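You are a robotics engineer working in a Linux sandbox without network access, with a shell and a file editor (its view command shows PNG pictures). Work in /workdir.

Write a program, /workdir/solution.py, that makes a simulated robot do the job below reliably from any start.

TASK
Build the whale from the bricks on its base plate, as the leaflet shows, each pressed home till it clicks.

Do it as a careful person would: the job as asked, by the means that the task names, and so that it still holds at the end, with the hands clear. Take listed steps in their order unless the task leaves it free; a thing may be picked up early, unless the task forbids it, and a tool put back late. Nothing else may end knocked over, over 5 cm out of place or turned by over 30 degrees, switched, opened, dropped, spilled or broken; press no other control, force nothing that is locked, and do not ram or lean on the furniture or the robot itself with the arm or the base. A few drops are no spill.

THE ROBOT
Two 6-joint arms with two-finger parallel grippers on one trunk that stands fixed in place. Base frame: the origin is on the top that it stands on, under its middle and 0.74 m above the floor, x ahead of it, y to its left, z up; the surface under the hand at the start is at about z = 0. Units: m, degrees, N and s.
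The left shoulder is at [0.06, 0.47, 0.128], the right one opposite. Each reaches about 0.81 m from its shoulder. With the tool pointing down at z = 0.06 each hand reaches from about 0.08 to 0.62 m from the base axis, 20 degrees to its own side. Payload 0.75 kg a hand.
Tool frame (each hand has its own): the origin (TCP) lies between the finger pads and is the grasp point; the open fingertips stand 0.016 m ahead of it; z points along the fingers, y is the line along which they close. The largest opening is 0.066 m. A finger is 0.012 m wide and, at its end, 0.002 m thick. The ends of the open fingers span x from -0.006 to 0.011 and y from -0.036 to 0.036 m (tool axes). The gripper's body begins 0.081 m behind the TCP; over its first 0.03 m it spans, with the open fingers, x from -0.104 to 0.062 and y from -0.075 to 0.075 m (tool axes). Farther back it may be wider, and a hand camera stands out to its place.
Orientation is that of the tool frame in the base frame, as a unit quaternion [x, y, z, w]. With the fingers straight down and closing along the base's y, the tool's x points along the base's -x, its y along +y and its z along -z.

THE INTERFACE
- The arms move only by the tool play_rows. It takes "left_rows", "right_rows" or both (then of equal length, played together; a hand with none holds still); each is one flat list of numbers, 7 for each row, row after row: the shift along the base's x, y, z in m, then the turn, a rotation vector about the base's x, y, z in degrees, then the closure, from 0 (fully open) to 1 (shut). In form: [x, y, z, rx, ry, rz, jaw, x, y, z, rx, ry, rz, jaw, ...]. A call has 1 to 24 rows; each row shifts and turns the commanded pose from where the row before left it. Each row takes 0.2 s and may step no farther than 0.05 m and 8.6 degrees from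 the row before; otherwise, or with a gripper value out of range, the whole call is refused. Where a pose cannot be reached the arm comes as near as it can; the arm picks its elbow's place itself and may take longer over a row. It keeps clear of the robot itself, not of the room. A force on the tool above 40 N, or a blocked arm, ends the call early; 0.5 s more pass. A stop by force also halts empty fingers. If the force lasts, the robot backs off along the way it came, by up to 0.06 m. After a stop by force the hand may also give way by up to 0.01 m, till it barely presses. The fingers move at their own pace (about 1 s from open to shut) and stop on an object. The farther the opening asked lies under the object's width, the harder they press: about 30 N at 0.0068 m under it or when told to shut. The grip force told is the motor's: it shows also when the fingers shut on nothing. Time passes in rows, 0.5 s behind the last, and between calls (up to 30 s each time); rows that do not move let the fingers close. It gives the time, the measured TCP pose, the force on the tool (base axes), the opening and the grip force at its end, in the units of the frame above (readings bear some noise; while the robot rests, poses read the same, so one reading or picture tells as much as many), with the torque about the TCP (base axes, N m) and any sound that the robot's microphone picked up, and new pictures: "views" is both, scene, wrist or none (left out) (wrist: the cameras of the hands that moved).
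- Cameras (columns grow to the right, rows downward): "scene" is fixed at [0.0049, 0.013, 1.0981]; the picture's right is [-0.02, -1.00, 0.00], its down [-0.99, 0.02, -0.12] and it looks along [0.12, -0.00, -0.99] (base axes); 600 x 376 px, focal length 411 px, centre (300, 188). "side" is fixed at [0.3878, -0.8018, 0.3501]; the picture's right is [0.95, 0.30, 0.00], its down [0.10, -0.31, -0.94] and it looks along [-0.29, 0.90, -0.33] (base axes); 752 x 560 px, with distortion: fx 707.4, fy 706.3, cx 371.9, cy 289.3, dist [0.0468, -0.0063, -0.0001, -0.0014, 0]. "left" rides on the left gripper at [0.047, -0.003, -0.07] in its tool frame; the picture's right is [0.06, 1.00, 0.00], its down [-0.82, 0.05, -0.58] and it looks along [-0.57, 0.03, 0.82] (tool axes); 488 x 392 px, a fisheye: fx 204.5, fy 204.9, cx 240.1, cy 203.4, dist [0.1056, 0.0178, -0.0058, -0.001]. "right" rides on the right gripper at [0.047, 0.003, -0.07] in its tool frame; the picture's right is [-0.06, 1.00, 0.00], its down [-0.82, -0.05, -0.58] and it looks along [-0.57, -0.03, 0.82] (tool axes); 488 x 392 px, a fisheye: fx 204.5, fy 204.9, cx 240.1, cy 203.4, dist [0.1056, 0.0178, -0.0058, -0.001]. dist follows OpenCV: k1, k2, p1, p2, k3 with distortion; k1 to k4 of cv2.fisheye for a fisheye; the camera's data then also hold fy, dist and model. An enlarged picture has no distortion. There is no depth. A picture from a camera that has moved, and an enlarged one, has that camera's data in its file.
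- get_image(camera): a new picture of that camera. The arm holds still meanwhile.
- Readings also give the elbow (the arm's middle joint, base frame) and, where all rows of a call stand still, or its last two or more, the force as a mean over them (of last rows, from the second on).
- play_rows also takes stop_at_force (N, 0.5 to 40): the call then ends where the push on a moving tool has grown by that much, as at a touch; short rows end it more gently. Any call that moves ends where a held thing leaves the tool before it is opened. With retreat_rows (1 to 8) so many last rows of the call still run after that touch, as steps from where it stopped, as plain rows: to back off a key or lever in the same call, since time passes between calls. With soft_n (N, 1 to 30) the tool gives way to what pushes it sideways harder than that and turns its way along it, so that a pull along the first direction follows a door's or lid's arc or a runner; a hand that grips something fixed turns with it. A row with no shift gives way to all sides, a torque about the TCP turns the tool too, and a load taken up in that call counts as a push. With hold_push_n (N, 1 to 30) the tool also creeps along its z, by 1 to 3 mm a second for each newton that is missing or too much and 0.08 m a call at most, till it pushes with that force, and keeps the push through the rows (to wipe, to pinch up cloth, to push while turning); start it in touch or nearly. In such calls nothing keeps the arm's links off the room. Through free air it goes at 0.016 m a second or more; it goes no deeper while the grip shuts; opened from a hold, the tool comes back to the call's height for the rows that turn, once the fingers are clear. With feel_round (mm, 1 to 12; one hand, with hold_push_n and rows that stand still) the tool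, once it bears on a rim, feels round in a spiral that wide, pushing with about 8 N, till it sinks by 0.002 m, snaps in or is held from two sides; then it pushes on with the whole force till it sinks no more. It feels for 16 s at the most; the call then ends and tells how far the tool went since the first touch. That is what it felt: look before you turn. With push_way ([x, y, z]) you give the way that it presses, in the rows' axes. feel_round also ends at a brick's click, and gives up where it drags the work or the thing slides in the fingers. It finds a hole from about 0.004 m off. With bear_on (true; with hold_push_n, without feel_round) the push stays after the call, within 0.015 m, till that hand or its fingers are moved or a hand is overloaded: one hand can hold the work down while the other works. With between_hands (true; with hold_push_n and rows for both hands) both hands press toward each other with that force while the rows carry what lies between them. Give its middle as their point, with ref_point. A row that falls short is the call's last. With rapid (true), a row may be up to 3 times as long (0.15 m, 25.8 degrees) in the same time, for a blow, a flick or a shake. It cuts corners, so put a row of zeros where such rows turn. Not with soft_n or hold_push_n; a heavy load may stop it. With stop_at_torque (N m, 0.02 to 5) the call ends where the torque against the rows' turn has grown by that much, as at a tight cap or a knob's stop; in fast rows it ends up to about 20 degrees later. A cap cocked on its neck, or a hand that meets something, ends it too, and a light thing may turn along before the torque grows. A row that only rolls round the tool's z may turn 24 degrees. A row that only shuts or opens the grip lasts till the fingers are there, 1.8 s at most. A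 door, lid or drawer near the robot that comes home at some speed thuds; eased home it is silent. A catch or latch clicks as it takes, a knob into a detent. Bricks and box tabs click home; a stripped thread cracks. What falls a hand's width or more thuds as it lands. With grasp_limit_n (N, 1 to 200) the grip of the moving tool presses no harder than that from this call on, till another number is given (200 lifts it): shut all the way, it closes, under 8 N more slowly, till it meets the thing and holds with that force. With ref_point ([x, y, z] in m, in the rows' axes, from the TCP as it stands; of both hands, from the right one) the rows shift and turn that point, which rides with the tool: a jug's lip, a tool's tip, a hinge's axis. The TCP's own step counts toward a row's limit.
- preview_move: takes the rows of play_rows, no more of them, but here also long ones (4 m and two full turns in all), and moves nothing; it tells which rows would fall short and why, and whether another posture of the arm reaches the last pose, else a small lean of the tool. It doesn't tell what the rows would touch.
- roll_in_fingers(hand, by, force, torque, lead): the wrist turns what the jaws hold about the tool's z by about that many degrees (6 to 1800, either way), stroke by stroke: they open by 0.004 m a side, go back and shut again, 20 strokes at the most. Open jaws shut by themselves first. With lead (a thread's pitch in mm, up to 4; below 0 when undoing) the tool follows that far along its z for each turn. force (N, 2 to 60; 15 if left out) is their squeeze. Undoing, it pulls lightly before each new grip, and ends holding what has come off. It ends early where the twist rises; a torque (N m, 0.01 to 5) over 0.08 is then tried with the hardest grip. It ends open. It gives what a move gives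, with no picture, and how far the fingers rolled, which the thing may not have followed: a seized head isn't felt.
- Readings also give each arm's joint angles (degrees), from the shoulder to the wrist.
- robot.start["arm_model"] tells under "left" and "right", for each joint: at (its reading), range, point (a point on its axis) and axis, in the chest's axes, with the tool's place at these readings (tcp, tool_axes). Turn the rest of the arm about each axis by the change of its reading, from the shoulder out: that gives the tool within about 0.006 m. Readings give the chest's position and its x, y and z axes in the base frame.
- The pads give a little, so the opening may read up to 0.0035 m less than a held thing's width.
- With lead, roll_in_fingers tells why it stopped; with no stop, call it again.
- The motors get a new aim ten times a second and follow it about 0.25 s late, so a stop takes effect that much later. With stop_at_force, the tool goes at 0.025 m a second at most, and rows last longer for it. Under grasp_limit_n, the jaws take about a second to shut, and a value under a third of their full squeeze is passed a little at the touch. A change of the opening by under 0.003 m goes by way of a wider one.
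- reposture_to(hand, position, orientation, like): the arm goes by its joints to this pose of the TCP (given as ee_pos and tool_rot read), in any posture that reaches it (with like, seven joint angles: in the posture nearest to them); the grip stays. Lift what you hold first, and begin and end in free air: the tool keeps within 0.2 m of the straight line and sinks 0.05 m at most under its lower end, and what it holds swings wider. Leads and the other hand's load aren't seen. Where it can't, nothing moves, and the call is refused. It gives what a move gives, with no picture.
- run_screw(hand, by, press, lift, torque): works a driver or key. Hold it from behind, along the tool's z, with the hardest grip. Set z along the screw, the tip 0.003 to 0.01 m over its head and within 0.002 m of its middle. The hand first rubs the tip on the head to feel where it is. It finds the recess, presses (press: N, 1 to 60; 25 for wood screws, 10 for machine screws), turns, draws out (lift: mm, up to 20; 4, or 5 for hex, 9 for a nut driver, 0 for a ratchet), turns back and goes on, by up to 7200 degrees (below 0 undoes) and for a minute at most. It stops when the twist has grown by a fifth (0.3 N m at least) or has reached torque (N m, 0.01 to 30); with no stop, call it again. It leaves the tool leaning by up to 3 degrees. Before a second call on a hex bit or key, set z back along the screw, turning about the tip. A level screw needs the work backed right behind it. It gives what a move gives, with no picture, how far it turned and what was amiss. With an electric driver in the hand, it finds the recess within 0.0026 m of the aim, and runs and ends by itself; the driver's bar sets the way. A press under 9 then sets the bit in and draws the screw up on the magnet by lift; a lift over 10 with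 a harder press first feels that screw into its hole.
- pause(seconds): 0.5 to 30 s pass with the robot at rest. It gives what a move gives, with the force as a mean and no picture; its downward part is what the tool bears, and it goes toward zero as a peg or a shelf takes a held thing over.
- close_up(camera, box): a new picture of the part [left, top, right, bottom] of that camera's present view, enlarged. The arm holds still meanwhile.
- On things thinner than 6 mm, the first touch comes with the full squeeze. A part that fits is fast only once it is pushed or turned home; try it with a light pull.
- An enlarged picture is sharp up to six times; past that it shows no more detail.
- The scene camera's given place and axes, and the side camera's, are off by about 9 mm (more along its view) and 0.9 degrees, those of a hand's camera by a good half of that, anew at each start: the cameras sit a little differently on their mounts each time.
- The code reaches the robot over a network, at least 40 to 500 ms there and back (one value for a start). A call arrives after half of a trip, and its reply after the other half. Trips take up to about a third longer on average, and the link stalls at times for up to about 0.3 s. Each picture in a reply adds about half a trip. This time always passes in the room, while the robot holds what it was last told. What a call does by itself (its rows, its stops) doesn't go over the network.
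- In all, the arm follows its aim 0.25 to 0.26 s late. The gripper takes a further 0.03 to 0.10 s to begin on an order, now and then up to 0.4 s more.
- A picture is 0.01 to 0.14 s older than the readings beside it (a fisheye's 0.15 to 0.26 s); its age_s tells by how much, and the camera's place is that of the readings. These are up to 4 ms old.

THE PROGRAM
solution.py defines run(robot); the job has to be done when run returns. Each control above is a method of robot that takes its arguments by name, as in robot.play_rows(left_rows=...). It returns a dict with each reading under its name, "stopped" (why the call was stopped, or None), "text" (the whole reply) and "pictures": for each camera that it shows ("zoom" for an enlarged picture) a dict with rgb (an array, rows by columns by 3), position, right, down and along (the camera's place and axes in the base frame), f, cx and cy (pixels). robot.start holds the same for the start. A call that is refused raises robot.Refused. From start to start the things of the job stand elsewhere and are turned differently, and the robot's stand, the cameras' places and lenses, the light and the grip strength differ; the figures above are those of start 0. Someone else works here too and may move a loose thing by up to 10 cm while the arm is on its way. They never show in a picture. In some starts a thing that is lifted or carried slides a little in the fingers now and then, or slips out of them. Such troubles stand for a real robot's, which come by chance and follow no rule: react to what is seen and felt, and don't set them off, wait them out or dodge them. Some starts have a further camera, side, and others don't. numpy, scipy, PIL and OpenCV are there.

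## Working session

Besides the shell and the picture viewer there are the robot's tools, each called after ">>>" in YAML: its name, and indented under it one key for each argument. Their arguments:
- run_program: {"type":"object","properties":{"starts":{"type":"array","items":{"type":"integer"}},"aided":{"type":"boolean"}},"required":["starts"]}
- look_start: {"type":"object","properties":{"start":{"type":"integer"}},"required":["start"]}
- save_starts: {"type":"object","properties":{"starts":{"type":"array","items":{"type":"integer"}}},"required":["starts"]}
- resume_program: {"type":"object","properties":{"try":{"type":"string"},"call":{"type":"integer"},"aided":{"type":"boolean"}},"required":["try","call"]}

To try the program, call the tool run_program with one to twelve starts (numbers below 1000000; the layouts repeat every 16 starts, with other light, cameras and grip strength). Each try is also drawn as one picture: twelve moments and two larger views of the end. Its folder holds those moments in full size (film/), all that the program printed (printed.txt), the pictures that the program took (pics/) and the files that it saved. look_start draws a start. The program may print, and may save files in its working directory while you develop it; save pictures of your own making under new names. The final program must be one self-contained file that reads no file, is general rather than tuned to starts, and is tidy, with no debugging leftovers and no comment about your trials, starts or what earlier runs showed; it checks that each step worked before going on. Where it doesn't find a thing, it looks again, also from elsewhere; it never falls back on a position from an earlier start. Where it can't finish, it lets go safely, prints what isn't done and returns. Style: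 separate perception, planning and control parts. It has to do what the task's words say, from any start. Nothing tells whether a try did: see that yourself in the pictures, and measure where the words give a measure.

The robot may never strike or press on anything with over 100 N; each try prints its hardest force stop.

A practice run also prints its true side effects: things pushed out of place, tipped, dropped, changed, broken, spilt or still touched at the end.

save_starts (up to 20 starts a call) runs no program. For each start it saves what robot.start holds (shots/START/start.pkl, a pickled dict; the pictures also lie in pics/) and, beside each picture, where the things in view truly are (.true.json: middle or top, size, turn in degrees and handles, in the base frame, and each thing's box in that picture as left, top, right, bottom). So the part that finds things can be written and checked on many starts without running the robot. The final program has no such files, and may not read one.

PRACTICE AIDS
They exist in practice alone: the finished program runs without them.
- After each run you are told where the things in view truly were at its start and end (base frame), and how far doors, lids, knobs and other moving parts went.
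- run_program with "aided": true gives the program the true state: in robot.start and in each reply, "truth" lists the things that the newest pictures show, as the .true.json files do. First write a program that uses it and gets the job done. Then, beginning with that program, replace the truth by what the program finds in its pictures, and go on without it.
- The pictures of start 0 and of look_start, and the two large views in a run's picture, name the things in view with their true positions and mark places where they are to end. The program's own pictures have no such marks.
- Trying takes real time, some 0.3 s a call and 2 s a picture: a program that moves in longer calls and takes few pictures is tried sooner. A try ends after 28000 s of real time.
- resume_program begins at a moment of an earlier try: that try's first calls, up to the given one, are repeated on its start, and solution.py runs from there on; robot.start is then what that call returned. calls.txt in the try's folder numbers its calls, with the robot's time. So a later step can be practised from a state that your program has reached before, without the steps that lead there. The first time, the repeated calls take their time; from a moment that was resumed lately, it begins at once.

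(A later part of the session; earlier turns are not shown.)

>>> run_program:
  starts: [131,139,143,144,145,146,147,148,149,150,151,152]

```text
start 131: the program ran to its end; ended at 660 s after 371 calls; force stops 0; side effects: none; picture: runs/042_start131/film.png
truly, at the start (base frame, m): light green base plate middle [0.281, 0.034, 0.013], turned 164.0 degrees; white two-by-four brick middle [0.331, 0.247, 0.02], turned -128.0 degrees; white two-by-three brick middle [0.217, 0.252, 0.02], turned -81.0 degrees; grey two-by-six building plate middle [0.192, -0.204, 0.013], turned -83.0 degrees; red two-by-two building plate middle [0.202, -0.107, 0.013], turned -108.0 degrees; blue two-by-four building plate middle [0.275, 0.167, 0.013], turned -26.0 degrees; blue two-by-four brick middle [0.302, -0.084, 0.02], turned -81.0 degrees; blue two-by-two sloped brick middle [0.393, 0.339, 0.02], turned 162.0 degrees; blue two-by-two brick middle [0.342, 0.147, 0.02], turned 3.0 degrees; grey two-by-four building plate middle [-0.005, 0.174, 0.005], turned 119.0 degrees; blue two-by-two sloped brick middle [0.223, 0.535, 0.012], turned -113.0 degrees; light blue round brick middle [0.193, 0.188, 0.02], turned -98.0 degrees; white round plate middle [0.365, -0.23, 0.013], turned -63.0 degrees; building board middle [0.285, 0.07, 0.007], turned -90.0 degrees; whale leaflet middle [0.546, 0.051, 0.133], turned -91.0 degrees
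truly, at the end (base frame, m): light green base plate middle [0.282, 0.033, 0.013], turned 163.0 degrees; white two-by-four brick middle [0.312, 0.024, 0.026], turned -17.0 degrees; white two-by-three brick middle [0.259, 0.04, 0.026], turned -17.0 degrees; grey two-by-six building plate middle [0.297, 0.028, 0.039], turned -107.0 degrees; red two-by-two building plate middle [0.327, 0.019, 0.039], turned 163.0 degrees; blue two-by-four building plate middle [0.251, 0.042, 0.039], turned -17.0 degrees; blue two-by-four brick middle [0.312, 0.024, 0.052], turned -17.0 degrees; blue two-by-two sloped brick middle [0.266, 0.038, 0.052], turned 163.0 degrees; blue two-by-two brick middle [0.235, 0.047, 0.052], turned 73.0 degrees; grey two-by-four building plate middle [0.235, 0.047, 0.065], turned 73.0 degrees; blue two-by-two sloped brick middle [0.327, 0.019, 0.071], turned -17.0 degrees; light blue round brick middle [0.297, 0.029, 0.071], turned -17.0 degrees; white round plate middle [0.297, 0.029, 0.084], turned -17.0 degrees
The whale is built.
clock 660.1

start 139: the program ran to its end; ended at 725 s after 445 calls; force stops 0; side effects: none; picture: runs/042_start139/film.png
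truly, at the start (base frame, m): light green base plate middle [0.373, -0.017, 0.013], turned 81.0 degrees; white two-by-four brick middle [0.227, 0.176, 0.02], turned -87.0 degrees; white two-by-three brick middle [0.085, 0.117, 0.012], turned -47.0 degrees; grey two-by-six building plate middle [0.15, -0.149, 0.005], turned 145.0 degrees; red two-by-two building plate middle [0.259, 0.089, 0.013], turned 172.0 degrees; blue two-by-four building plate middle [0.215, 0.495, 0.005], turned -110.0 degrees; blue two-by-four brick middle [0.142, -0.036, 0.012], turned -22.0 degrees; blue two-by-two sloped brick middle [0.428, 0.491, 0.012], turned 25.0 degrees; blue two-by-two brick middle [0.344, -0.333, 0.02], turned -139.0 degrees; grey two-by-four building plate middle [0.319, 0.368, 0.013], turned -105.0 degrees; blue two-by-two sloped brick middle [0.299, 0.269, 0.02], turned 97.0 degrees; light blue round brick middle [0.391, 0.147, 0.02], turned 121.0 degrees; white round plate middle [0.386, -0.24, 0.013], turned -52.0 degrees; building board middle [0.335, 0.02, 0.007], turned -90.0 degrees; whale leaflet middle [0.603, 0.027, 0.133], turned -87.0 degrees
truly, at the end (base frame, m): light green base plate middle [0.372, -0.023, 0.013], turned 81.0 degrees; white two-by-four brick middle [0.367, -0.055, 0.026], turned -99.0 degrees; white two-by-three brick middle [0.376, 0.0, 0.026], turned -99.0 degrees; grey two-by-six building plate middle [0.369, -0.039, 0.039], turned -9.0 degrees; red two-by-two building plate middle [0.364, -0.071, 0.039], turned 171.0 degrees; blue two-by-four building plate middle [0.377, 0.008, 0.039], turned 81.0 degrees; blue two-by-four brick middle [0.367, -0.055, 0.052], turned 81.0 degrees; blue two-by-two sloped brick middle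 [0.374, -0.008, 0.052], turned 81.0 degrees; blue two-by-two brick middle [0.379, 0.024, 0.052], turned -99.0 degrees; grey two-by-four building plate middle [0.379, 0.024, 0.064], turned -9.0 degrees; blue two-by-two sloped brick middle [0.364, -0.071, 0.071], turned -99.0 degrees; light blue round brick middle [0.369, -0.039, 0.071], turned 81.0 degrees; white round plate middle [0.37, -0.039, 0.084], turned -9.0 degrees
Setback: no blue 2x4 plate can be taken
The whale is built.
clock 724.5

start 143: the program ran to its end; ended at 745 s after 375 calls; force stops 0; side effects: none; picture: runs/042_start143/film.png
truly, at the start (base frame, m): light green base plate middle [0.273, 0.112, 0.013], turned -98.0 degrees; white two-by-four brick middle [0.364, 0.24, 0.02], turned 175.0 degrees; white two-by-three brick middle [0.394, 0.104, 0.02], turned 86.0 degrees; grey two-by-six building plate middle [0.264, -0.211, 0.013], turned 12.0 degrees; red two-by-two building plate middle [0.175, -0.097, 0.013], turned -54.0 degrees; blue two-by-four building plate middle [0.032, 0.169, 0.005], turned 117.0 degrees; blue two-by-four brick middle [0.18, -0.005, 0.02], turned 91.0 degrees; blue two-by-two sloped brick middle [0.326, 0.554, 0.012], turned 57.0 degrees; blue two-by-two brick middle [0.231, -0.288, 0.02], turned 36.0 degrees; grey two-by-four building plate middle [0.239, 0.244, 0.013], turned 17.0 degrees; blue two-by-two sloped brick middle [0.312, -0.054, 0.02], turned -27.0 degrees; light blue round brick middle [0.183, 0.316, 0.02], turned -168.0 degrees; white round plate middle [0.24, -0.042, 0.013], turned -178.0 degrees; building board middle [0.284, 0.069, 0.007], turned -90.0 degrees; whale leaflet middle [0.539, 0.068, 0.133],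 turned -91.0 degrees
truly, at the end (base frame, m): light green base plate middle [0.271, 0.114, 0.013], turned -97.0 degrees; white two-by-four brick middle [0.267, 0.082, 0.026], turned -97.0 degrees; white two-by-three brick middle [0.274, 0.138, 0.026], turned 83.0 degrees; grey two-by-six building plate middle [0.269, 0.098, 0.039], turned 173.0 degrees; red two-by-two building plate middle [0.264, 0.066, 0.039], turned 173.0 degrees; blue two-by-four building plate middle [0.275, 0.146, 0.039], turned 83.0 degrees; blue two-by-four brick middle [0.267, 0.082, 0.052], turned 83.0 degrees; blue two-by-two sloped brick middle [0.273, 0.13, 0.052], turned 83.0 degrees; blue two-by-two brick middle [0.277, 0.161, 0.052], turned 83.0 degrees; grey two-by-four building plate middle [0.277, 0.161, 0.065], turned -7.0 degrees; blue two-by-two sloped brick middle [0.265, 0.066, 0.071], turned -97.0 degrees; light blue round brick middle [0.269, 0.098, 0.071], turned 173.0 degrees; white round plate middle [0.269, 0.098, 0.084], turned 173.0 degrees
The whale is built.
clock 744.6

start 144: the program ran to its end; ended at 656 s after 354 calls; force stops 0; side effects: none; picture: runs/042_start144/film.png
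truly, at the start (base frame, m): light green base plate middle [0.243, 0.08, 0.013], turned -110.0 degrees; white two-by-four brick middle [0.048, 0.12, 0.012], turned -106.0 degrees; white two-by-three brick middle [0.362, 0.142, 0.02], turned 29.0 degrees; grey two-by-six building plate middle [0.086, -0.153, 0.005], turned -95.0 degrees; red two-by-two building plate middle [0.339, -0.309, 0.013], turned -118.0 degrees; blue two-by-four building plate middle [-0.009, 0.251, 0.005], turned -97.0 degrees; blue two-by-four brick middle [0.364, -0.056, 0.02], turned 171.0 degrees; blue two-by-two sloped brick middle [0.227, 0.47, 0.012], turned -90.0 degrees; blue two-by-two brick middle [0.184, -0.264, 0.02], turned -56.0 degrees; grey two-by-four building plate middle [0.218, 0.29, 0.013], turned -92.0 degrees; blue two-by-two sloped brick middle [0.374, 0.296, 0.02], turned -88.0 degrees; light blue round brick middle [0.062, 0.198, 0.012], turned -91.0 degrees; white round plate middle [0.118, -0.012, 0.005], turned 130.0 degrees; building board middle [0.285, 0.02, 0.007], turned -90.0 degrees; whale leaflet middle [0.557, 0.018, 0.133], turned -89.0 degrees
truly, at the end (base frame, m): light green base plate middle [0.243, 0.074, 0.013], turned -109.0 degrees; white two-by-four brick middle [0.233, 0.044, 0.026], turned -109.0 degrees; white two-by-three brick middle [0.251, 0.097, 0.026], turned 71.0 degrees; grey two-by-six building plate middle [0.238, 0.059, 0.039], turned -19.0 degrees; red two-by-two building plate middle [0.228, 0.029, 0.039], turned -109.0 degrees; blue two-by-four building plate middle [0.254, 0.105, 0.039], turned -109.0 degrees; blue two-by-four brick middle [0.233, 0.044, 0.052], turned 71.0 degrees; blue two-by-two sloped brick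 middle [0.228, 0.029, 0.071], turned -109.0 degrees; blue two-by-two brick middle [0.259, 0.12, 0.052], turned -19.0 degrees; grey two-by-four building plate middle [0.259, 0.12, 0.065], turned -19.0 degrees; blue two-by-two sloped brick middle [0.249, 0.09, 0.052], turned 71.0 degrees; light blue round brick middle [0.238, 0.059, 0.071], turned -109.0 degrees; white round plate middle [0.238, 0.059, 0.084], turned 71.0 degrees
Setback: the blue sloped brick is no longer where it was
The whale is built.
clock 656.0

start 145: the program ran to its end; ended at 744 s after 384 calls; force stops 0; side effects: none; picture: runs/042_start145/film.png
truly, at the start (base frame, m): light green base plate middle [0.318, -0.104, 0.013], turned -91.0 degrees; white two-by-four brick middle [0.108, 0.148, 0.012], turned 64.0 degrees; white two-by-three brick middle [0.382, 0.014, 0.02], turned 175.0 degrees; grey two-by-six building plate middle [0.245, -0.34, 0.013], turned -85.0 degrees; red two-by-two building plate middle [0.354, -0.247, 0.013], turned 113.0 degrees; blue two-by-four building plate middle [0.434, 0.115, 0.013], turned 111.0 degrees; blue two-by-four brick middle [0.423, -0.198, 0.02], turned 162.0 degrees; blue two-by-two sloped brick middle [0.321, 0.011, 0.02], turned 176.0 degrees; blue two-by-two brick middle [0.18, -0.046, 0.012], turned 81.0 degrees; grey two-by-four building plate middle [0.376, 0.25, 0.013], turned -5.0 degrees; blue two-by-two sloped brick middle [0.229, -0.204, 0.02], turned 103.0 degrees; light blue round brick middle [0.147, 0.327, 0.012], turned -168.0 degrees; white round plate middle [0.121, -0.288, 0.005], turned -135.0 degrees; building board middle [0.335, -0.1, 0.007], turned -90.0 degrees; whale leaflet middle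 [0.598, -0.076, 0.133], turned -92.0 degrees
truly, at the end (base frame, m): light green base plate middle [0.32, -0.106, 0.013], turned -91.0 degrees; white two-by-four brick middle [0.321, -0.074, 0.026], turned 89.0 degrees; white two-by-three brick middle [0.319, -0.13, 0.026], turned 89.0 degrees; grey two-by-six building plate middle [0.32, -0.09, 0.039], turned 179.0 degrees; red two-by-two building plate middle [0.321, -0.058, 0.039], turned 179.0 degrees; blue two-by-four building plate middle [0.319, -0.138, 0.039], turned 89.0 degrees; blue two-by-four brick middle [0.321, -0.074, 0.052], turned 89.0 degrees; blue two-by-two sloped brick middle [0.321, -0.058, 0.071], turned 89.0 degrees; blue two-by-two brick middle [0.319, -0.154, 0.052], turned 179.0 degrees; grey two-by-four building plate middle [0.319, -0.154, 0.064], turned 179.0 degrees; blue two-by-two sloped brick middle [0.319, -0.122, 0.052], turned -91.0 degrees; light blue round brick middle [0.32, -0.09, 0.071], turned 179.0 degrees; white round plate middle [0.32, -0.09, 0.084], turned -91.0 degrees; building board middle [0.335, -0.1, 0.007], turned -90.0 degrees
The whale is built.
clock 743.9

start 146: the program ran to its end; ended at 582 s after 337 calls; force stops 0; side effects: none; picture: runs/042_start146/film.png
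truly, at the start (base frame, m): light green base plate middle [0.304, 0.008, 0.013], turned 174.0 degrees; white two-by-four brick middle [0.121, 0.157, 0.012], turned 130.0 degrees; white two-by-three brick middle [0.358, 0.122, 0.02], turned 169.0 degrees; grey two-by-six building plate middle [0.14, -0.087, 0.005], turned -146.0 degrees; red two-by-two building plate middle [0.18, 0.003, 0.005], turned -161.0 degrees; blue two-by-four building plate middle [0.364, 0.479, 0.005], turned 8.0 degrees; blue two-by-four brick middle [0.092, -0.245, 0.012], turned -120.0 degrees; blue two-by-two sloped brick middle [0.169, 0.373, 0.012], turned -115.0 degrees; blue two-by-two brick middle [0.317, -0.313, 0.02], turned 30.0 degrees; grey two-by-four building plate middle [0.268, 0.155, 0.013], turned -155.0 degrees; blue two-by-two sloped brick middle [0.405, 0.371, 0.02], turned -152.0 degrees; light blue round brick middle [0.414, 0.186, 0.02], turned -172.0 degrees; white round plate middle [0.405, -0.291, 0.013], turned 135.0 degrees; building board middle [0.335, 0.02, 0.007], turned -90.0 degrees; whale leaflet middle [0.599, 0.012, 0.133], turned -92.0 degrees
truly, at the end (base frame, m): light green base plate middle [0.304, 0.014, 0.013], turned 174.0 degrees; white two-by-four brick middle [0.272, 0.018, 0.026], turned 174.0 degrees; white two-by-three brick middle [0.328, 0.012, 0.026], turned 174.0 degrees; grey two-by-six building plate middle [0.288, 0.016, 0.039], turned -96.0 degrees; red two-by-two building plate middle [0.256, 0.019, 0.039], turned -6.0 degrees; blue two-by-four building plate middle [0.336, 0.011, 0.039], turned -6.0 degrees; blue two-by-four brick middle [0.272, 0.017, 0.052], turned 174.0 degrees; blue two-by-two sloped brick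 middle [0.32, 0.012, 0.052], turned -6.0 degrees; blue two-by-two brick middle [0.352, 0.009, 0.052], turned -6.0 degrees; grey two-by-four building plate middle [0.352, 0.009, 0.065], turned 84.0 degrees; blue two-by-two sloped brick middle [0.256, 0.019, 0.071], turned 174.0 degrees; light blue round brick middle [0.288, 0.016, 0.071], turned -96.0 degrees; white round plate middle [0.288, 0.016, 0.084], turned 84.0 degrees
The whale is built.
clock 582.3

start 147: the program ran to its end; ended at 726 s after 378 calls; force stops 0; side effects: none; picture: runs/042_start147/film.png
truly, at the start (base frame, m): light green base plate middle [0.281, 0.034, 0.013], turned 165.0 degrees; white two-by-four brick middle [0.331, 0.247, 0.02], turned -128.0 degrees; white two-by-three brick middle [0.217, 0.252, 0.02], turned -81.0 degrees; grey two-by-six building plate middle [0.192, -0.204, 0.013], turned -83.0 degrees; red two-by-two building plate middle [0.202, -0.107, 0.013], turned -108.0 degrees; blue two-by-four building plate middle [0.275, 0.167, 0.013], turned -26.0 degrees; blue two-by-four brick middle [0.302, -0.084, 0.02], turned -81.0 degrees; blue two-by-two sloped brick middle [0.393, 0.339, 0.02], turned 162.0 degrees; blue two-by-two brick middle [0.342, 0.147, 0.02], turned 3.0 degrees; grey two-by-four building plate middle [-0.005, 0.174, 0.005], turned 119.0 degrees; blue two-by-two sloped brick middle [0.223, 0.535, 0.012], turned -113.0 degrees; light blue round brick middle [0.193, 0.188, 0.02], turned -98.0 degrees; white round plate middle [0.365, -0.23, 0.013], turned -63.0 degrees; building board middle [0.285, 0.07, 0.007], turned -90.0 degrees; whale leaflet middle [0.546, 0.051, 0.133], turned -91.0 degrees
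truly, at the end (base frame, m): light green base plate middle [0.284, 0.038, 0.013], turned 165.0 degrees; white two-by-four brick middle [0.315, 0.029, 0.026], turned -15.0 degrees; white two-by-three brick middle [0.261, 0.044, 0.026], turned -15.0 degrees; grey two-by-six building plate middle [0.3, 0.034, 0.039], turned -105.0 degrees; red two-by-two building plate middle [0.33, 0.025, 0.039], turned -15.0 degrees; blue two-by-four building plate middle [0.253, 0.046, 0.039], turned -15.0 degrees; blue two-by-four brick middle [0.315, 0.029, 0.052], turned -15.0 degrees; blue two-by-two sloped brick middle [0.33, 0.025, 0.071], turned -16.0 degrees; blue two-by-two brick middle [0.238, 0.051, 0.052], turned 75.0 degrees; grey two-by-four building plate middle [0.238, 0.051, 0.064], turned 75.0 degrees; blue two-by-two sloped brick middle [0.269, 0.042, 0.052], turned 165.0 degrees; light blue round brick middle [0.3, 0.034, 0.071], turned -15.0 degrees; white round plate middle [0.299, 0.034, 0.084], turned -15.0 degrees
truly, parts that move: yellow travel box left front ear turns from 90 (shut) to 0 (open) degrees: -0 at the start, -0 to -0 on the way, -0 at the end; yellow travel box front wall turns from 90 (shut) to 0 (open) degrees: 0 at the start, 0 to 0 on the way, 0 at the end; yellow travel box right front ear turns from 90 (shut) to 0 (open) degrees: -0 at the start, -0 to -0 on the way, -0 at the end
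The whale is built.
clock 725.4

start 148: the program ran to its end; ended at 531 s after 333 calls; force stops 0; side effects: none; picture: runs/042_start148/film.png
truly, at the start (base frame, m): light green base plate middle [0.228, -0.015, 0.013], turned 100.0 degrees; white two-by-four brick middle [0.328, 0.316, 0.02], turned -124.0 degrees; white two-by-three brick middle [0.228, 0.295, 0.02], turned -163.0 degrees; grey two-by-six building plate middle [0.364, 0.001, 0.013], turned 100.0 degrees; red two-by-two building plate middle [0.223, -0.335, 0.013], turned -36.0 degrees; blue two-by-four building plate middle [0.012, 0.188, 0.005], turned 126.0 degrees; blue two-by-four brick middle [0.274, -0.185, 0.02], turned -120.0 degrees; blue two-by-two sloped brick middle [0.268, 0.496, 0.012], turned -73.0 degrees; blue two-by-two brick middle [0.199, -0.14, 0.02], turned -24.0 degrees; grey two-by-four building plate middle [0.382, 0.163, 0.013], turned 123.0 degrees; blue two-by-two sloped brick middle [0.109, 0.084, 0.012], turned 69.0 degrees; light blue round brick middle [0.291, 0.114, 0.02], turned 33.0 degrees; white round plate middle [0.106, -0.079, 0.005], turned 54.0 degrees; building board middle [0.289, 0.003, 0.007], turned -90.0 degrees; whale leaflet middle [0.54, 0.044, 0.133], turned -90.0 degrees
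truly, at the end (base frame, m): light green base plate middle [0.23, -0.021, 0.013], turned 100.0 degrees; white two-by-four brick middle [0.225, 0.011, 0.026], turned 100.0 degrees; white two-by-three brick middle [0.235, -0.044, 0.026], turned 100.0 degrees; grey two-by-six building plate middle [0.227, -0.005, 0.039], turned -170.0 degrees; red two-by-two building plate middle [0.222, 0.026, 0.039], turned 10.0 degrees; blue two-by-four building plate middle [0.236, -0.052, 0.039], turned 100.0 degrees; blue two-by-four brick middle [0.225, 0.011, 0.052], turned -80.0 degrees; blue two-by-two sloped brick middle [0.233, -0.037, 0.052], turned -80.0 degrees; blue two-by-two brick middle [0.239, -0.068, 0.052], turned 10.0 degrees; grey two-by-four building plate middle [0.239, -0.068, 0.065], turned 10.0 degrees; blue two-by-two sloped brick middle [0.222, 0.026, 0.071], turned 100.0 degrees; light blue round brick middle [0.227, -0.005, 0.071], turned 10.0 degrees; white round plate middle [0.227, -0.005, 0.084], turned 100.0 degrees
The whale is built.
clock 530.8

start 149: the program ran to its end; ended at 728 s after 408 calls; force stops 0; side effects: none; picture: runs/042_start149/film.png
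truly, at the start (base frame, m): light green base plate middle [0.374, -0.121, 0.013], turned 57.0 degrees; white two-by-four brick middle [0.394, 0.16, 0.02], turned -1.0 degrees; white two-by-three brick middle [0.36, 0.279, 0.02], turned -117.0 degrees; grey two-by-six building plate middle [0.162, -0.348, 0.005], turned -118.0 degrees; red two-by-two building plate middle [0.136, 0.002, 0.005], turned 106.0 degrees; blue two-by-four building plate middle [0.247, 0.067, 0.013], turned -2.0 degrees; blue two-by-four brick middle [0.353, -0.399, 0.02], turned 159.0 degrees; blue two-by-two sloped brick middle [0.164, 0.189, 0.012], turned 51.0 degrees; blue two-by-two brick middle [0.092, -0.181, 0.012], turned 95.0 degrees; grey two-by-four building plate middle [0.235, 0.396, 0.005], turned 166.0 degrees; blue two-by-two sloped brick middle [0.26, 0.136, 0.02], turned 10.0 degrees; light blue round brick middle [0.33, 0.048, 0.02], turned -90.0 degrees; white round plate middle [0.283, -0.333, 0.013], turned -141.0 degrees
truly, at the end (base frame, m): light green base plate middle [0.374, -0.121, 0.013], turned 57.0 degrees; white two-by-four brick middle [0.392, -0.094, 0.026], turned -123.0 degrees; white two-by-three brick middle [0.361, -0.141, 0.026], turned -123.0 degrees; grey two-by-six building plate middle [0.383, -0.107, 0.039], turned 147.0 degrees; red two-by-two building plate middle [0.4, -0.08, 0.039], turned 57.0 degrees; blue two-by-four building plate middle [0.357, -0.147, 0.039], turned 57.0 degrees; blue two-by-four brick middle [0.391, -0.094, 0.052], turned -123.0 degrees; blue two-by-two sloped brick middle [0.4, -0.08, 0.071], turned 57.0 degrees; blue two-by-two brick middle [0.348, -0.161, 0.052], turned 57.0 degrees; grey two-by-four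 building plate middle [0.348, -0.161, 0.065], turned -33.0 degrees; blue two-by-two sloped brick middle [0.366, -0.134, 0.052], turned -123.0 degrees; light blue round brick middle [0.383, -0.107, 0.071], turned -33.0 degrees; white round plate middle [0.383, -0.107, 0.084], turned -122.0 degrees
The whale is built.
clock 727.5

start 150: the program ran to its end; ended at 606 s after 369 calls; force stops 0; side effects: none; picture: runs/042_start150/film.png
truly, at the start (base frame, m): light green base plate middle [0.3, -0.035, 0.013], turned -132.0 degrees; white two-by-four brick middle [0.391, 0.239, 0.02], turned 85.0 degrees; white two-by-three brick middle [0.333, 0.336, 0.02], turned 39.0 degrees; grey two-by-six building plate middle [0.325, -0.334, 0.013], turned -66.0 degrees; red two-by-two building plate middle [0.113, 0.018, 0.005], turned 35.0 degrees; blue two-by-four building plate middle [0.18, 0.051, 0.013], turned -91.0 degrees; blue two-by-four brick middle [0.179, -0.347, 0.02], turned -95.0 degrees; blue two-by-two sloped brick middle [0.254, 0.437, 0.012], turned 4.0 degrees; blue two-by-two brick middle [0.253, -0.196, 0.02], turned 25.0 degrees; grey two-by-four building plate middle [0.338, 0.156, 0.013], turned 61.0 degrees; blue two-by-two sloped brick middle [0.026, 0.232, 0.012], turned -47.0 degrees; light blue round brick middle [0.035, 0.075, 0.012], turned -90.0 degrees; white round plate middle [0.38, -0.211, 0.013], turned 83.0 degrees
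truly, at the end (base frame, m): light green base plate middle [0.298, -0.035, 0.013], turned -133.0 degrees; white two-by-four brick middle [0.276, -0.059, 0.026], turned 47.0 degrees; white two-by-three brick middle [0.314, -0.018, 0.026], turned -133.0 degrees; grey two-by-six building plate middle [0.287, -0.047, 0.039], turned -43.0 degrees; red two-by-two building plate middle [0.266, -0.07, 0.039], turned 47.0 degrees; blue two-by-four building plate middle [0.32, -0.012, 0.039], turned -133.0 degrees; blue two-by-four brick middle [0.276, -0.059, 0.052], turned -133.0 degrees; blue two-by-two sloped brick middle [0.309, -0.024, 0.052], turned 47.0 degrees; blue two-by-two brick middle [0.331, 0.0, 0.052], turned 47.0 degrees; grey two-by-four building plate middle [0.331, 0.0, 0.065], turned 137.0 degrees; blue two-by-two sloped brick middle [0.266, -0.07, 0.071], turned -133.0 degrees; light blue round brick middle [0.287, -0.047, 0.071], turned 137.0 degrees; white round plate middle [0.287, -0.047, 0.084], turned 47.0 degrees
The whale is built.
clock 605.6

start 151: the program ran to its end; ended at 733 s after 442 calls; force stops 0; side effects: none; picture: runs/042_start151/film.png
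truly, at the start (base frame, m): light green base plate middle [0.309, -0.037, 0.013], turned 103.0 degrees; white two-by-four brick middle [0.341, 0.301, 0.02], turned 31.0 degrees; white two-by-three brick middle [0.431, 0.136, 0.02], turned 72.0 degrees; grey two-by-six building plate middle [0.4, -0.283, 0.013], turned 158.0 degrees; red two-by-two building plate middle [0.178, 0.078, 0.005], turned 94.0 degrees; blue two-by-four building plate middle [0.254, 0.105, 0.013], turned -139.0 degrees; blue two-by-four brick middle [0.438, -0.173, 0.02], turned 73.0 degrees; blue two-by-two sloped brick middle [0.375, 0.49, 0.012], turned 42.0 degrees; blue two-by-two brick middle [0.092, -0.106, 0.012], turned -175.0 degrees; grey two-by-four building plate middle [0.027, 0.155, 0.005], turned -143.0 degrees; blue two-by-two sloped brick middle [0.142, 0.209, 0.012], turned -59.0 degrees; light blue round brick middle [0.32, 0.181, 0.02], turned 54.0 degrees; white round plate middle [0.222, -0.326, 0.013], turned 162.0 degrees; building board middle [0.335, 0.02, 0.007], turned -90.0 degrees; whale leaflet middle [0.607, 0.001, 0.133], turned -92.0 degrees
truly, at the end (base frame, m): light green base plate middle [0.308, -0.039, 0.013], turned 102.0 degrees; white two-by-four brick middle [0.302, -0.007, 0.026], turned -78.0 degrees; white two-by-three brick middle [0.313, -0.062, 0.026], turned 102.0 degrees; grey two-by-six building plate middle [0.305, -0.023, 0.039], turned -168.0 degrees; red two-by-two building plate middle [0.298, 0.008, 0.039], turned 12.0 degrees; blue two-by-four building plate middle [0.315, -0.07, 0.039], turned -78.0 degrees; blue two-by-four brick middle [0.302, -0.008, 0.052], turned 102.0 degrees; blue two-by-two sloped brick middle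 [0.312, -0.055, 0.052], turned -78.0 degrees; blue two-by-two brick middle [0.318, -0.086, 0.052], turned -168.0 degrees; grey two-by-four building plate middle [0.318, -0.086, 0.065], turned -168.0 degrees; blue two-by-two sloped brick middle [0.298, 0.008, 0.071], turned 102.0 degrees; light blue round brick middle [0.305, -0.023, 0.071], turned 12.0 degrees; white round plate middle [0.305, -0.023, 0.084], turned -78.0 degrees
Setback: the right arm was stopped: stopped in row 5 (right hand): the held thing left the tool; the commanded pose is now the measured one
Setback: the left arm was stopped: stopped in row 5 (left hand): the held thing left the tool; the commanded pose is now the measured one
The whale is built.
clock 733.0

start 152: the program ran to its end; ended at 675 s after 432 calls; force stops 0; side effects: none; picture: runs/042_start152/film.png
truly, at the start (base frame, m): light green base plate middle [0.273, -0.027, 0.013], turned -103.0 degrees; white two-by-four brick middle [0.354, 0.139, 0.02], turned 173.0 degrees; white two-by-three brick middle [0.155, 0.104, 0.012], turned -118.0 degrees; grey two-by-six building plate middle [0.393, -0.27, 0.013], turned 67.0 degrees; red two-by-two building plate middle [0.412, -0.09, 0.013], turned 180.0 degrees; blue two-by-four building plate middle [0.38, 0.476, 0.005], turned 10.0 degrees; blue two-by-four brick middle [0.421, -0.171, 0.02], turned -28.0 degrees; blue two-by-two sloped brick middle [0.205, 0.465, 0.012], turned -179.0 degrees; blue two-by-two brick middle [0.259, -0.297, 0.02], turned -134.0 degrees; grey two-by-four building plate middle [0.406, 0.24, 0.013], turned -112.0 degrees; blue two-by-two sloped brick middle [0.239, 0.141, 0.02], turned 66.0 degrees; light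 blue round brick middle [0.145, 0.205, 0.012], turned 96.0 degrees; white round plate middle [0.406, -0.038, 0.013], turned 76.0 degrees; building board middle [0.335, 0.02, 0.007], turned -90.0 degrees; whale leaflet middle [0.612, 0.049, 0.133], turned -90.0 degrees
truly, at the end (base frame, m): light green base plate middle [0.261, -0.046, 0.013], turned -96.0 degrees; white two-by-four brick middle [0.258, -0.078, 0.026], turned -96.0 degrees; white two-by-three brick middle [0.264, -0.022, 0.026], turned -96.0 degrees; grey two-by-six building plate middle [0.259, -0.062, 0.039], turned -6.0 degrees; red two-by-two building plate middle [0.256, -0.094, 0.039], turned 174.0 degrees; blue two-by-four building plate middle [0.265, -0.014, 0.039], turned -96.0 degrees; blue two-by-four brick middle [0.258, -0.078, 0.052], turned -96.0 degrees; blue two-by-two sloped brick middle [0.263, -0.03, 0.052], turned 84.0 degrees; blue two-by-two brick middle [0.266, 0.002, 0.052], turned -96.0 degrees; grey two-by-four building plate middle [0.266, 0.002, 0.065], turned -6.0 degrees; blue two-by-two sloped brick middle [0.256, -0.094, 0.071], turned -96.0 degrees; light blue round brick middle [0.259, -0.062, 0.071], turned 84.0 degrees; white round plate middle [0.259, -0.062, 0.084], turned 84.0 degrees
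Setback: the base plate is not where it was
The grey 2x6 plate is down, but no click was heard.
The whale is built.
clock 674.6
```

```bash
cd /workdir; ls; cat build.sh; cat lt.sh; grep -n -i "setback\|click\|STEP" runs/042_start152/log.txt | head -60
```

```text
__pycache__
base0.py
build.sh
dev.py
e1.py
e10.py
e11.py
e12.py
e13.py
e14.py
e15.py
e16.py
e17.py
e18.py
e19.py
e2.py
e3.py
e4.py
e5.py
e6.py
e7.py
e8.py
e9.py
ed.py
exp1.py
exp1b.py
kin0.py
lg.sh
lint.py
lt.sh
ov.py
ov0.py
ovd.py
ovp.py
ovq.py
ovq2.py
ovt.py
ovx.py
pics
plot.py
rp.py
runs
shots
sol_030.py
sol_032.py
sol_034.py
sol_041.py
sol_042.py
solution.py
src
src_025
src_029
src_030
src_032
src_034
src_041
src_042
src_e11
start0
t1.py
t10.py
t11.py
t12.py
t13.py
t14.py
t15.py
t16.py
t17.py
t18.py
t19.py
t2.py
t20.py
t21.py
t22.py
t23.py
t24.py
t25.py
t26.py
t27.py
t28.py
t29.py
t3.py
t30.py
t31.py
t32.py
t33.py
t34.py
t35.py
t36.py
t36_0.pkl
t36_1.pkl
t37.py
t38.py
t39.py
t4.py
t40.py
t41.py
t42.py
t43.py
t44.py
t45.py
t46.py
t47.py
t48.py
t49.py
t5.py
t50.py
t51.py
t52.py
t53.py
t54.py
t55.py
t56.py
t57.py
t58.py
t59.py
t6.py
t60.py
t61.py
t62.py
t63.py
t64.py
t65.py
t66.py
t67.py
t68.py
t69.py
t7.py
t70.py
t8.py
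t9.py
v
vs.py
#!/bin/bash
cd /workdir
if [ "$1" = final ]; then cat src/[a-y]_*.py | grep -v '#DBG$' > solution.py
else cat src/[a-z]_*.py $1 > solution.py; fi
python3 -m py_compile solution.py && wc -l solution.py
# lt.sh run t0 t1 : condensed log
awk -v a=$2 -v b=$3 '$1>=a && $1<=b' runs/$1/log.txt | grep -E "stray [0-9-]|#[0-9]+ (take|scan|stray)| take [0-9]|grip [0-9]|let go|SETBACK|put down|drag [pb]" | sed -E 's/ [0-9]+ \[\(\(.*//; s/\) \[.*leeway.*/)/; s/ at \[.*//; s/ +[0-9]+ +(#[0-9]+) .*/\1/; s/(grip [0-9.]+).*/\1/; s/stray 0.00.*/stray 0/; s/put down \([^)]*\)/put/; s/  +/ /g' | cut -c1-70 | tr '\n' ';' | sed 's/;#/\n#/g'; echo
40:   67 ==== STEP 0 white 2x4 brick
67:   87 heard: click
68:   90   press 29 F [ 0.7 -2.1 27.5] click True
73:   93 SURE 0.67 gap 0.4 click True
74:   93 ==== STEP 1 white 2x3 brick
120:  125 heard: click
121:  128   press 24 F [ 0.  -0.6 27.7] click True
126:  132 SURE 0.61 gap 0.2 click True
127:  132 ==== STEP 2 grey 2x6 plate
170:  166 heard: click
171:  168   press 18 F [ 0.8  2.8 17.9] click True
176:  172 SETBACK the base plate is not where it was
191:  186 SURE 0.61 gap 0.1 click False
194:  194   press 22 F [-0.9 -2.1 21.9] click False
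199:  198 SURE 0.60 gap -0.0 click False
202:  205   press 28 F [-1.8 -3.5 25. ] click False
207:  208 SURE 0.62 gap -0.0 click False
210:  215   press 33 F [ 0.9 -0.6 35.7] click False
215:  219 SURE 0.59 gap -0.1 click False
216:  219 ==== STEP 3 blue 2x4 plate
304:  269 heard: click
305:  271   press 24 F [-1.3  0.7 20.4] click True
310:  275 SURE 0.64 gap 1.3 click True
311:  275 ==== STEP 4 red 2x2 plate
349:  305 heard: click
350:  308   press 18 F [-2.5 -1.3 16.9] click True
355:  312 SURE 0.57 gap -0.5 click True
356:  312 ==== STEP 5 blue 2x4 brick
392:  337 heard: click
393:  339   press 29 F [ 0.1  1.  25.8] click True
398:  343 SURE 0.54 gap 0.6 click True
399:  343 ==== STEP 6 blue sloped brick
424:  368   press 2 F [-0.1  6.7  2.5] click False
490:  415 heard: click, click
491:  418   press 18 F [ 1.3  1.2 19. ] click True
496:  422 SURE 0.59 gap -0.5 click True
497:  422 ==== STEP 7 blue 2x2 brick
543:  452   press 18 F [-0.6  0.5 18.7] click False
544:  452 heard: click
545:  454   press 33 F [ 1.   3.1 29.8] click True
550:  458 SURE 0.54 gap -0.9 click True
551:  458 ==== STEP 8 grey 2x4 plate
601:  501 heard: click
602:  503   press 18 F [-1.4  3.1 16.4] click True
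607:  507 SURE 0.69 gap 0.3 click True
608:  507 ==== STEP 9 blue sloped brick
631:  527   press 2 F [-1.6  5.1  4.4] click False
666:  566   press 18 F [-1.1 -0.9 20.2] click False
667:  566 heard: click
668:  568   press 33 F [ 1.2  1.6 28.4] click True
673:  572 SURE 0.61 gap -0.2 click True
674:  572 ==== STEP 10 light blue round brick
699:  598   press 2 F [-0.7  4.9  4. ] click False
735:  632 heard: click
736:  634   press 18 F [-0.4 -2.2 18.6] click True
741:  639 SURE 0.59 gap 0.5 click True
742:  639 ==== STEP 11 white round plate
777:  663 heard: click
778:  665   press 18 F [-0.7 -0.6 18.5] click True
783:  669 SURE 0.53 gap 0.3 click True
```

```bash
cd /workdir; sed -n 150,216p runs/042_start152/log.txt | cut -c1-190; wc src/*.py; cat src/j_build.py
```

```text
  158   follow right n5 miss (1.0 1.4 -0.6 | 0.2 -0.1 0.4) F [ 1.3  2.8 -0.6]
  158   #28 held
  158   held 0.59 slid (0.0 0.1 -0.0 | -0.3 -0.0 0.0) at [0.82 0.06 4.54]
  158   base 0.61 moved (1.3 1.3 0.3 | 0.4 -0.2 -0.0)
  158 lies (-1.1 -1.9 8.2 | 0.0 -0.0 -0.5) aside 2.51
  161   hop way [ 0.    0.48  0.   -0.18 -0.76 -0.42] left [-0.03  0.11 -0.23 -0.1   0.33 -0.37] F [1.  1.4 4.8]
  161   #29 held
  161   held 0.58 slid (0.0 -0.1 -0.0 | 0.2 0.1 -0.0) at [ 0.86 -0.01  4.53]
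  161   base 0.63 moved (-1.0 -1.8 -0.1 | -0.4 0.1 0.0)
  161 lies (0.3 2.2 4.1 | 0.7 -0.2 -0.3) aside 2.39
  163   hop way [ 0.    0.37  0.   -0.08  0.72 -0.25] left [ 0.04 -0.06  0.03  0.06 -0.13 -0.09] F [-3.1 -6.2  6. ]
  163   #30 held
  163   held 0.59 slid (0.0 0.0 -0.1 | -0.1 0.4 0.0) at [0.87 0.02 4.41]
  163   base 0.62 moved (0.1 0.2 0.3 | -0.0 0.0 -0.0)
  163 lies (0.4 -0.7 3.9 | 0.0 0.2 -0.1) aside 0.87
  166   hop way [ 0.    0.37  0.    0.24 -0.11 -0.2 ] left [ 0.07 -0.17  0.01 -0.06 -0.18 -0.03] F [-2.2 -3.4  3.5]
  166   #31 held
  166   held 0.57 slid (-0.0 -0.0 -0.0 | 0.1 -0.1 -0.0) at [0.87 0.01 4.39]
  166   base 0.62 moved (-0.8 -0.8 -0.2 | 0.0 0.1 -0.1)
  166 lies (0.1 0.1 3.1 | -0.3 0.2 0.0) aside 0.20
  166 heard: click
  168   press 18 F [ 0.8  2.8 17.9] click True
  169 heard: pop
  172   follow right n4 miss (2.1 3.0 4.0 | 0.6 -0.3 -0.1) F [-1.  -1.  -2.2]
  172   #32 seat
  172   base 0.18 moved (-1.2 0.0 1.1 | 0.8 3.7 -0.9)
  172 SETBACK the base plate is not where it was
  175   follow right n3 miss (0.1 0.7 1.5 | 0.3 -0.0 0.0) F [-1.8 -3.1 -4.1]
  176 rim (8.0 0.1 0.0 | 0.0 0.0 0.0)
  176   #33 scan
  176 scan []
  176 travel right (277 -53 75.6 y-14 t0.0)
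  178   follow right n4 miss (-0.5 0.6 0.4 | -0.0 -0.2 0.2) F [ 0.5  0.2 -0.9]
  178   #34 base
  178 stray 0.58 (280 -42 33.4 y169 t0.3) 17 [((0, 180), 0.58, 560)]
  178 lies (-0.0 -0.2 -0.2 | -0.3 0.1 0.0) aside 0.17
  178 travel right (280 -42 65.0 y-11 t0.0)
  186   follow right n4 miss (0.7 -0.1 -4.8 | 0.0 0.0 0.0) F [-2.9 -6.5 -1.9]
  186   #35 seat
  186   base 0.55 moved (0.0 0.1 -0.0 | 0.1 0.0 0.0)
  186 lies (-0.1 -0.1 0.1 | -0.3 0.0 -0.0) aside 0.11
  186 SURE 0.61 gap 0.1 click False
  190   follow right n5 miss (-1.5 -2.0 -0.7 | -0.3 0.3 0.3) F [-0.5 -1.  -0.6]
  192   hop way [ 0.    0.56  0.    0.1   0.45 -0.31] left [ 0.06  0.08 -0.13 -0.08  0.51  0.28] F [2.2 5.6 8.5]
  194   press 22 F [-0.9 -2.1 21.9] click False
  196   follow right n3 miss (-0.6 -0.3 2.2 | 0.1 0.1 -0.2) F [ 2.2  6.5 -0.6]
  198   #36 seat
  198   base 0.55 moved (0.5 -0.2 -0.0 | -0.0 -0.0 0.0)
  198 lies (-0.0 0.0 -0.1 | -0.6 0.0 -0.0) aside 0.05
  198 SURE 0.60 gap -0.0 click False
  201   follow right n4 miss (-0.0 1.0 0.2 | -0.0 0.0 0.1) F [-0.7 -0.5 -0.5]
  203   hop way [ 0.    0.45  0.    0.14 -0.41 -0.1 ] left [ 0.06  0.01  0.08 -0.01 -0.33  0.13] F [-0.4 -1.3  5.4]
  205   press 28 F [-1.8 -3.5 25. ] click False
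  207   follow right n3 miss (0.5 -0.3 1.5 | 0.2 -0.3 -0.1) F [ 0.3  2.2 -1.3]
  208   #37 seat
  208   base 0.56 moved (-0.3 -0.1 0.0 | 0.0 -0.0 -0.0)
  208 lies (-0.0 0.0 -0.1 | -0.5 0.0 -0.0) aside 0.05
  208 SURE 0.62 gap -0.0 click False
  211   follow right n4 miss (-2.3 -1.1 -3.0 | -0.3 0.2 0.1) F [ 0.2 -0.5 -0.1]
  213   hop way [ 0.    0.84  0.    0.42  0.23 -0.2 ] left [ 0.02  0.17 -0.28  0.02  0.55 -0.15] F [-0.7 -2.3  6.3]
  215   press 33 F [ 0.9 -0.6 35.7] click False
  218   follow right n3 miss (-0.2 -1.1 1.7 | -0.1 0.0 0.0) F [ 0.9  3.2 -1.5]
  219   #38 seat
  219   base 0.55 moved (-0.1 -0.1 -0.0 | -0.0 -0.0 0.0)
  219 lies (0.0 0.0 -0.2 | -0.4 -0.0 -0.0) aside 0.04
  219 SURE 0.59 gap -0.1 click False
  219 ==== STEP 3 blue 2x4 plate
   359   2043  15297 src/a_geometry.py
   181   1194   9336 src/b_fit.py
   160    970   8001 src/c_hand.py
   486   3436  27036 src/d_scan.py
   184   1263  10892 src/e_table.py
   556   3979  30691 src/f_plan.py
   269   1527  13729 src/g_arm.py
   218   1172  10935 src/h_look.py
   289   1794  15104 src/i_handle.py
   209   1038   9946 src/j_build.py
    26    198   1586 src/z_debug.py
  2937  18614 152553 total


# =============================================================================
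# Control: the job
# =============================================================================

class Builder(Handler):
    """Builds the whale step by step, and gets over setbacks. Past `PATIENCE` seconds it tries nothing twice."""

    ATTEMPTS = 8
    PATIENCE = 2000
    RELAY_COST = 1.3

    def build(self):
        """Do the leaflet's steps in their order, each only once the one before it is done."""
        if not self.persist(self.get_bearings):
            return
        self.persist(self.sweep, lambda: sum(part.known for part in self.table.loose) >= len(LEAFLET))
        for step in LEAFLET:
            log("==== STEP", len(self.table.built), step.kind.name)  #DBG
            self.drop_caution()
            self.lost = self.ear.clicked = False
            self.last_seen, self.left_at, self.vantages = self.table.base[:3, 3], None, []
            if not self.persist(self.add, step):
                return
            self.table.built.append(step)
            save()  #DBG

    def withdraw(self):
        """Lay down whatever is still held, and take the hand away."""
        if len(self.table.built) < len(LEAFLET):
            self.persist(self.recover)
        if self.at_work is not None:
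            self.persist(self.park, self.at_work)

    def add(self, step):
        """Fetch the step's part, seat it and check it; after a setback, go on from where the part is."""
        for _ in range(4):
            if self.lost and self.retrieve(step):
                return
        self.bring_base_into_reach()
        self.seat(self.fetch(step), step)

    # --- fetching a part -----------------------------------------------------

    def fetch(self, step):
        """Returns the arm that now holds the step's part; the other arm brings the part nearer if need be."""
        for relays in range(4):
            arm, part, grasp, direct = self.find(step, self.RELAY_COST * 4 ** relays)
            self.take(arm, step.kind, upright(part.pose), grasp)
            self.lift(arm)
            if direct:
                return arm
            self.put_down(arm, step, self.planner.best_seater(step)[1])
        raise Setback("the %s can't be brought to its seat" % step.kind.name)

    def find(self, step, relay_cost):
        """Bring a hand over a part of the step's kind and make sure of it. Returns how to take it."""
        table, arm, seen, searches = self.table, None, [], 0
        for attempt in range(12):
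            if not table.candidates(step.kind):
                arm, seen, searches = None, [], searches + 1
                if searches > (1 if any(part.inspected for part in table.unclear(step.kind)) else 3):
                    break
                self.search(step.kind)
            planner, candidates = self.planner, table.candidates(step.kind)
            for part in candidates:
                if part in seen and part.inspected and part.distance(arm.tips[:3, 3]) < 0.06:
                    plan = planner.fetching(step, part, [arm.reach], relay_cost, self.wanted_room)
                    if plan is not None:
                        log("plan", arm.side, "open", plan[1].opening, "centred", plan[1].plain, "direct", plan[2])  #DBG
                        return arm, part, plan[1], plan[2]
            part, plan = candidates[0], None
            if part.known and part.kind.shape.columns == step.kind.shape.columns:
                plan = planner.fetching(step, part, list(self.arms), relay_cost, self.wanted_room)
            if part.kind is step.kind:
                self.last_seen = part.pose[:3, 3]
            table.forget(part)
            if part in seen and part.known and part.kind is step.kind and (plan is None or attempt == 8):
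                arm = self.drag_free(part.kind, table.standing(part.pose))
            elif plan is None:
                arm = self.go_to_see(part.pose[:3, 3])
            else:
                arm = self.go_over(plan[0], table.standing(part.pose) @ plan[1].tips)
            seen = [] if arm is None else self.scan(arm)
        self.lost = True
        raise Setback("no %s can be taken" % step.kind.name)

    def search(self, kind):
        """Look for a missing part from above, then with the hands till it is clearly seen."""
        self.survey()
        self.sweep(lambda: self.table.count(kind))
        if not self.table.candidates(kind):
            self.lost = True
            raise Setback("no %s is to be found" % kind.name)

    # --- after a setback -----------------------------------------------------

    @staticmethod
    def succeeds(action, *arguments):
        """Do something, and tell whether it went well. A refused call counts as a setback like any other."""
        try:
            action(*arguments)
        except Exception as setback:
            print("Setback:", setback)
            log("SETBACK", setback); STATE["setbacks"] += 1  #DBG
            if not isinstance(setback, Setback): import traceback; print(traceback.format_exc()[-900:])  #DBG
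            return False
        return True

    def persist(self, action, *arguments):
        """Do something, and after a setback get free and try again. Tells whether it was done."""
        for attempt in range(self.ATTEMPTS):
            if (attempt == 0 or self.succeeds(self.recover)) and self.succeeds(action, *arguments):
                return True
            if max(arm.clock for arm in self.arms.values()) > self.PATIENCE:
                break
            if STATE["setbacks"] >= STATE["most"]: break  #DBG
        return False

    def recover(self):
        """Get the hand free and empty, and see what lies under it."""
        arm, table = self.at_work, self.table
        if arm is None:
            return
        load, arm.load = arm.load, None
        caught = self.on_studs or arm.stopped
        arm.relax()
        arm.grip((1 - arm.closure) * OPEN_WIDTH)
        if load is not None and arm.grips_a_part and not caught:
            arm.load = load
            arm.rise(25 * MM)
            self.put_down(arm, LEAFLET[len(table.built)], arm.reach)
            return
        if arm.closure == 1 and arm.opening > 4 * MM:
            self.let_go(arm, max(arm.opening + 4 * MM, 38 * MM))
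        arm.rise(max(LOOSE_TOP + Planner.HOVER - arm.tips[2, 3], 15 * MM))
        arm.grip(OPEN_WIDTH)
        if load is not None:
            self.lost, self.last_seen = True, arm.tips[:3, 3]
        self.look_for(arm, load)

    def look_for(self, arm, kind):
        """See what lies under the hand; a lost part is found if it shows there, lying flat."""
        known = self.table.count(kind)
        self.scan(arm)
        if self.table.has_turned_up(kind, known):
            self.lost = False

    def find_fallen(self, step):
        """The pose of the step's part if it lies tipped over on the table or anyhow on the whale; else None."""
        table, kind, known = self.table, step.kind, self.table.count(step.kind)
        spots = [part.pose[:3, 3] for part in table.unclear(kind)] + [table.base[:3, 3], self.last_seen]
        spots.sort(key=lambda spot: np.linalg.norm((spot - self.last_seen)[:2]))
        while spots:
            for arm, picture in self.views_of(spots[0], step):
                if table.has_turned_up(kind, known):
                    return None
                place = table.see_stray(picture, arm.covers(2 * MM), kind, spots[0])
                if place is not None:
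                    return place
            spots = [spot for spot in spots if np.linalg.norm((spot - spots[0])[:2]) > 0.06]
        return None

    def retrieve(self, step):
        """Deal with a part that has gone astray: get it onto its seat (True), or else lay it down flat."""
        table, shape = self.table, step.kind.shape
        tried, self.left_at = self.left_at, None
        place = self.find_fallen(step) if tried is None else tried
        if place is None:
            self.lost = False
            return self.ear.clicked
        self.last_seen = place[:3, 3]
        table.forget(*table.parts_near(place[:3, 3], table.SAME_PLACE))
        aside, height = lie_of(shape, inverse(table.base @ step.seat) @ place)
        over = apply(place, shape.corners)[:, 2].max() + 25 * MM
        way = self.planner.rescuing(shape, place)
        lies_right = aside < (2.5 * MM if way is None else 1.0 * MM) or (aside < 2.5 * MM and height < self.ENTERED)
        if tried is None and lies_right and height < self.RESTING + 3 * MM:
            self.press_home(self.go_over_seat(step, over), step, table.base)
            return True
        if way is None:
            self.look_for(self.drag_free(step.kind, place, flat=False), step.kind)
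            return False
        reach, grasp = way
        arm = self.go_over(reach, place @ grasp.tips, over)
        self.take(arm, step.kind, place, grasp, flat=False)
        on_base = (np.abs(apply(inverse(table.base), place[:3, 3])[:2]) < BASE_PLATE.shape.half).all()
        if on_base and not self.comes_free(arm):
            if aside > 4 * MM:
                raise Setback("what was taken for the %s is fixed to the whale" % step.kind.name)
            self.press_home(arm, step, self.press_on(arm, step, table.base, height))
            return True
        self.lift(arm)
        strain = self.planner.seating(reach, step, inverse(arm.held))[0]
        if on_base and arm.held[2, 2] < -0.99 and abs(arm.held[0, 3]) < 5 * MM and strain < Planner.MOST_STRAIN:
            self.seat(arm, step)
            return True
        self.put_down(arm, step, self.planner.best_seater(step)[1])
        return False


def run(robot):
    builder = Builder(robot)
    builder.build()
    builder.withdraw()
    left = [step.kind.name for step in LEAFLET[len(builder.table.built):]]
    print("Not placed: " + ", ".join(left) if left else "The whale is built.")
    save(); print("clock", STATE["clock"])  #DBG
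```

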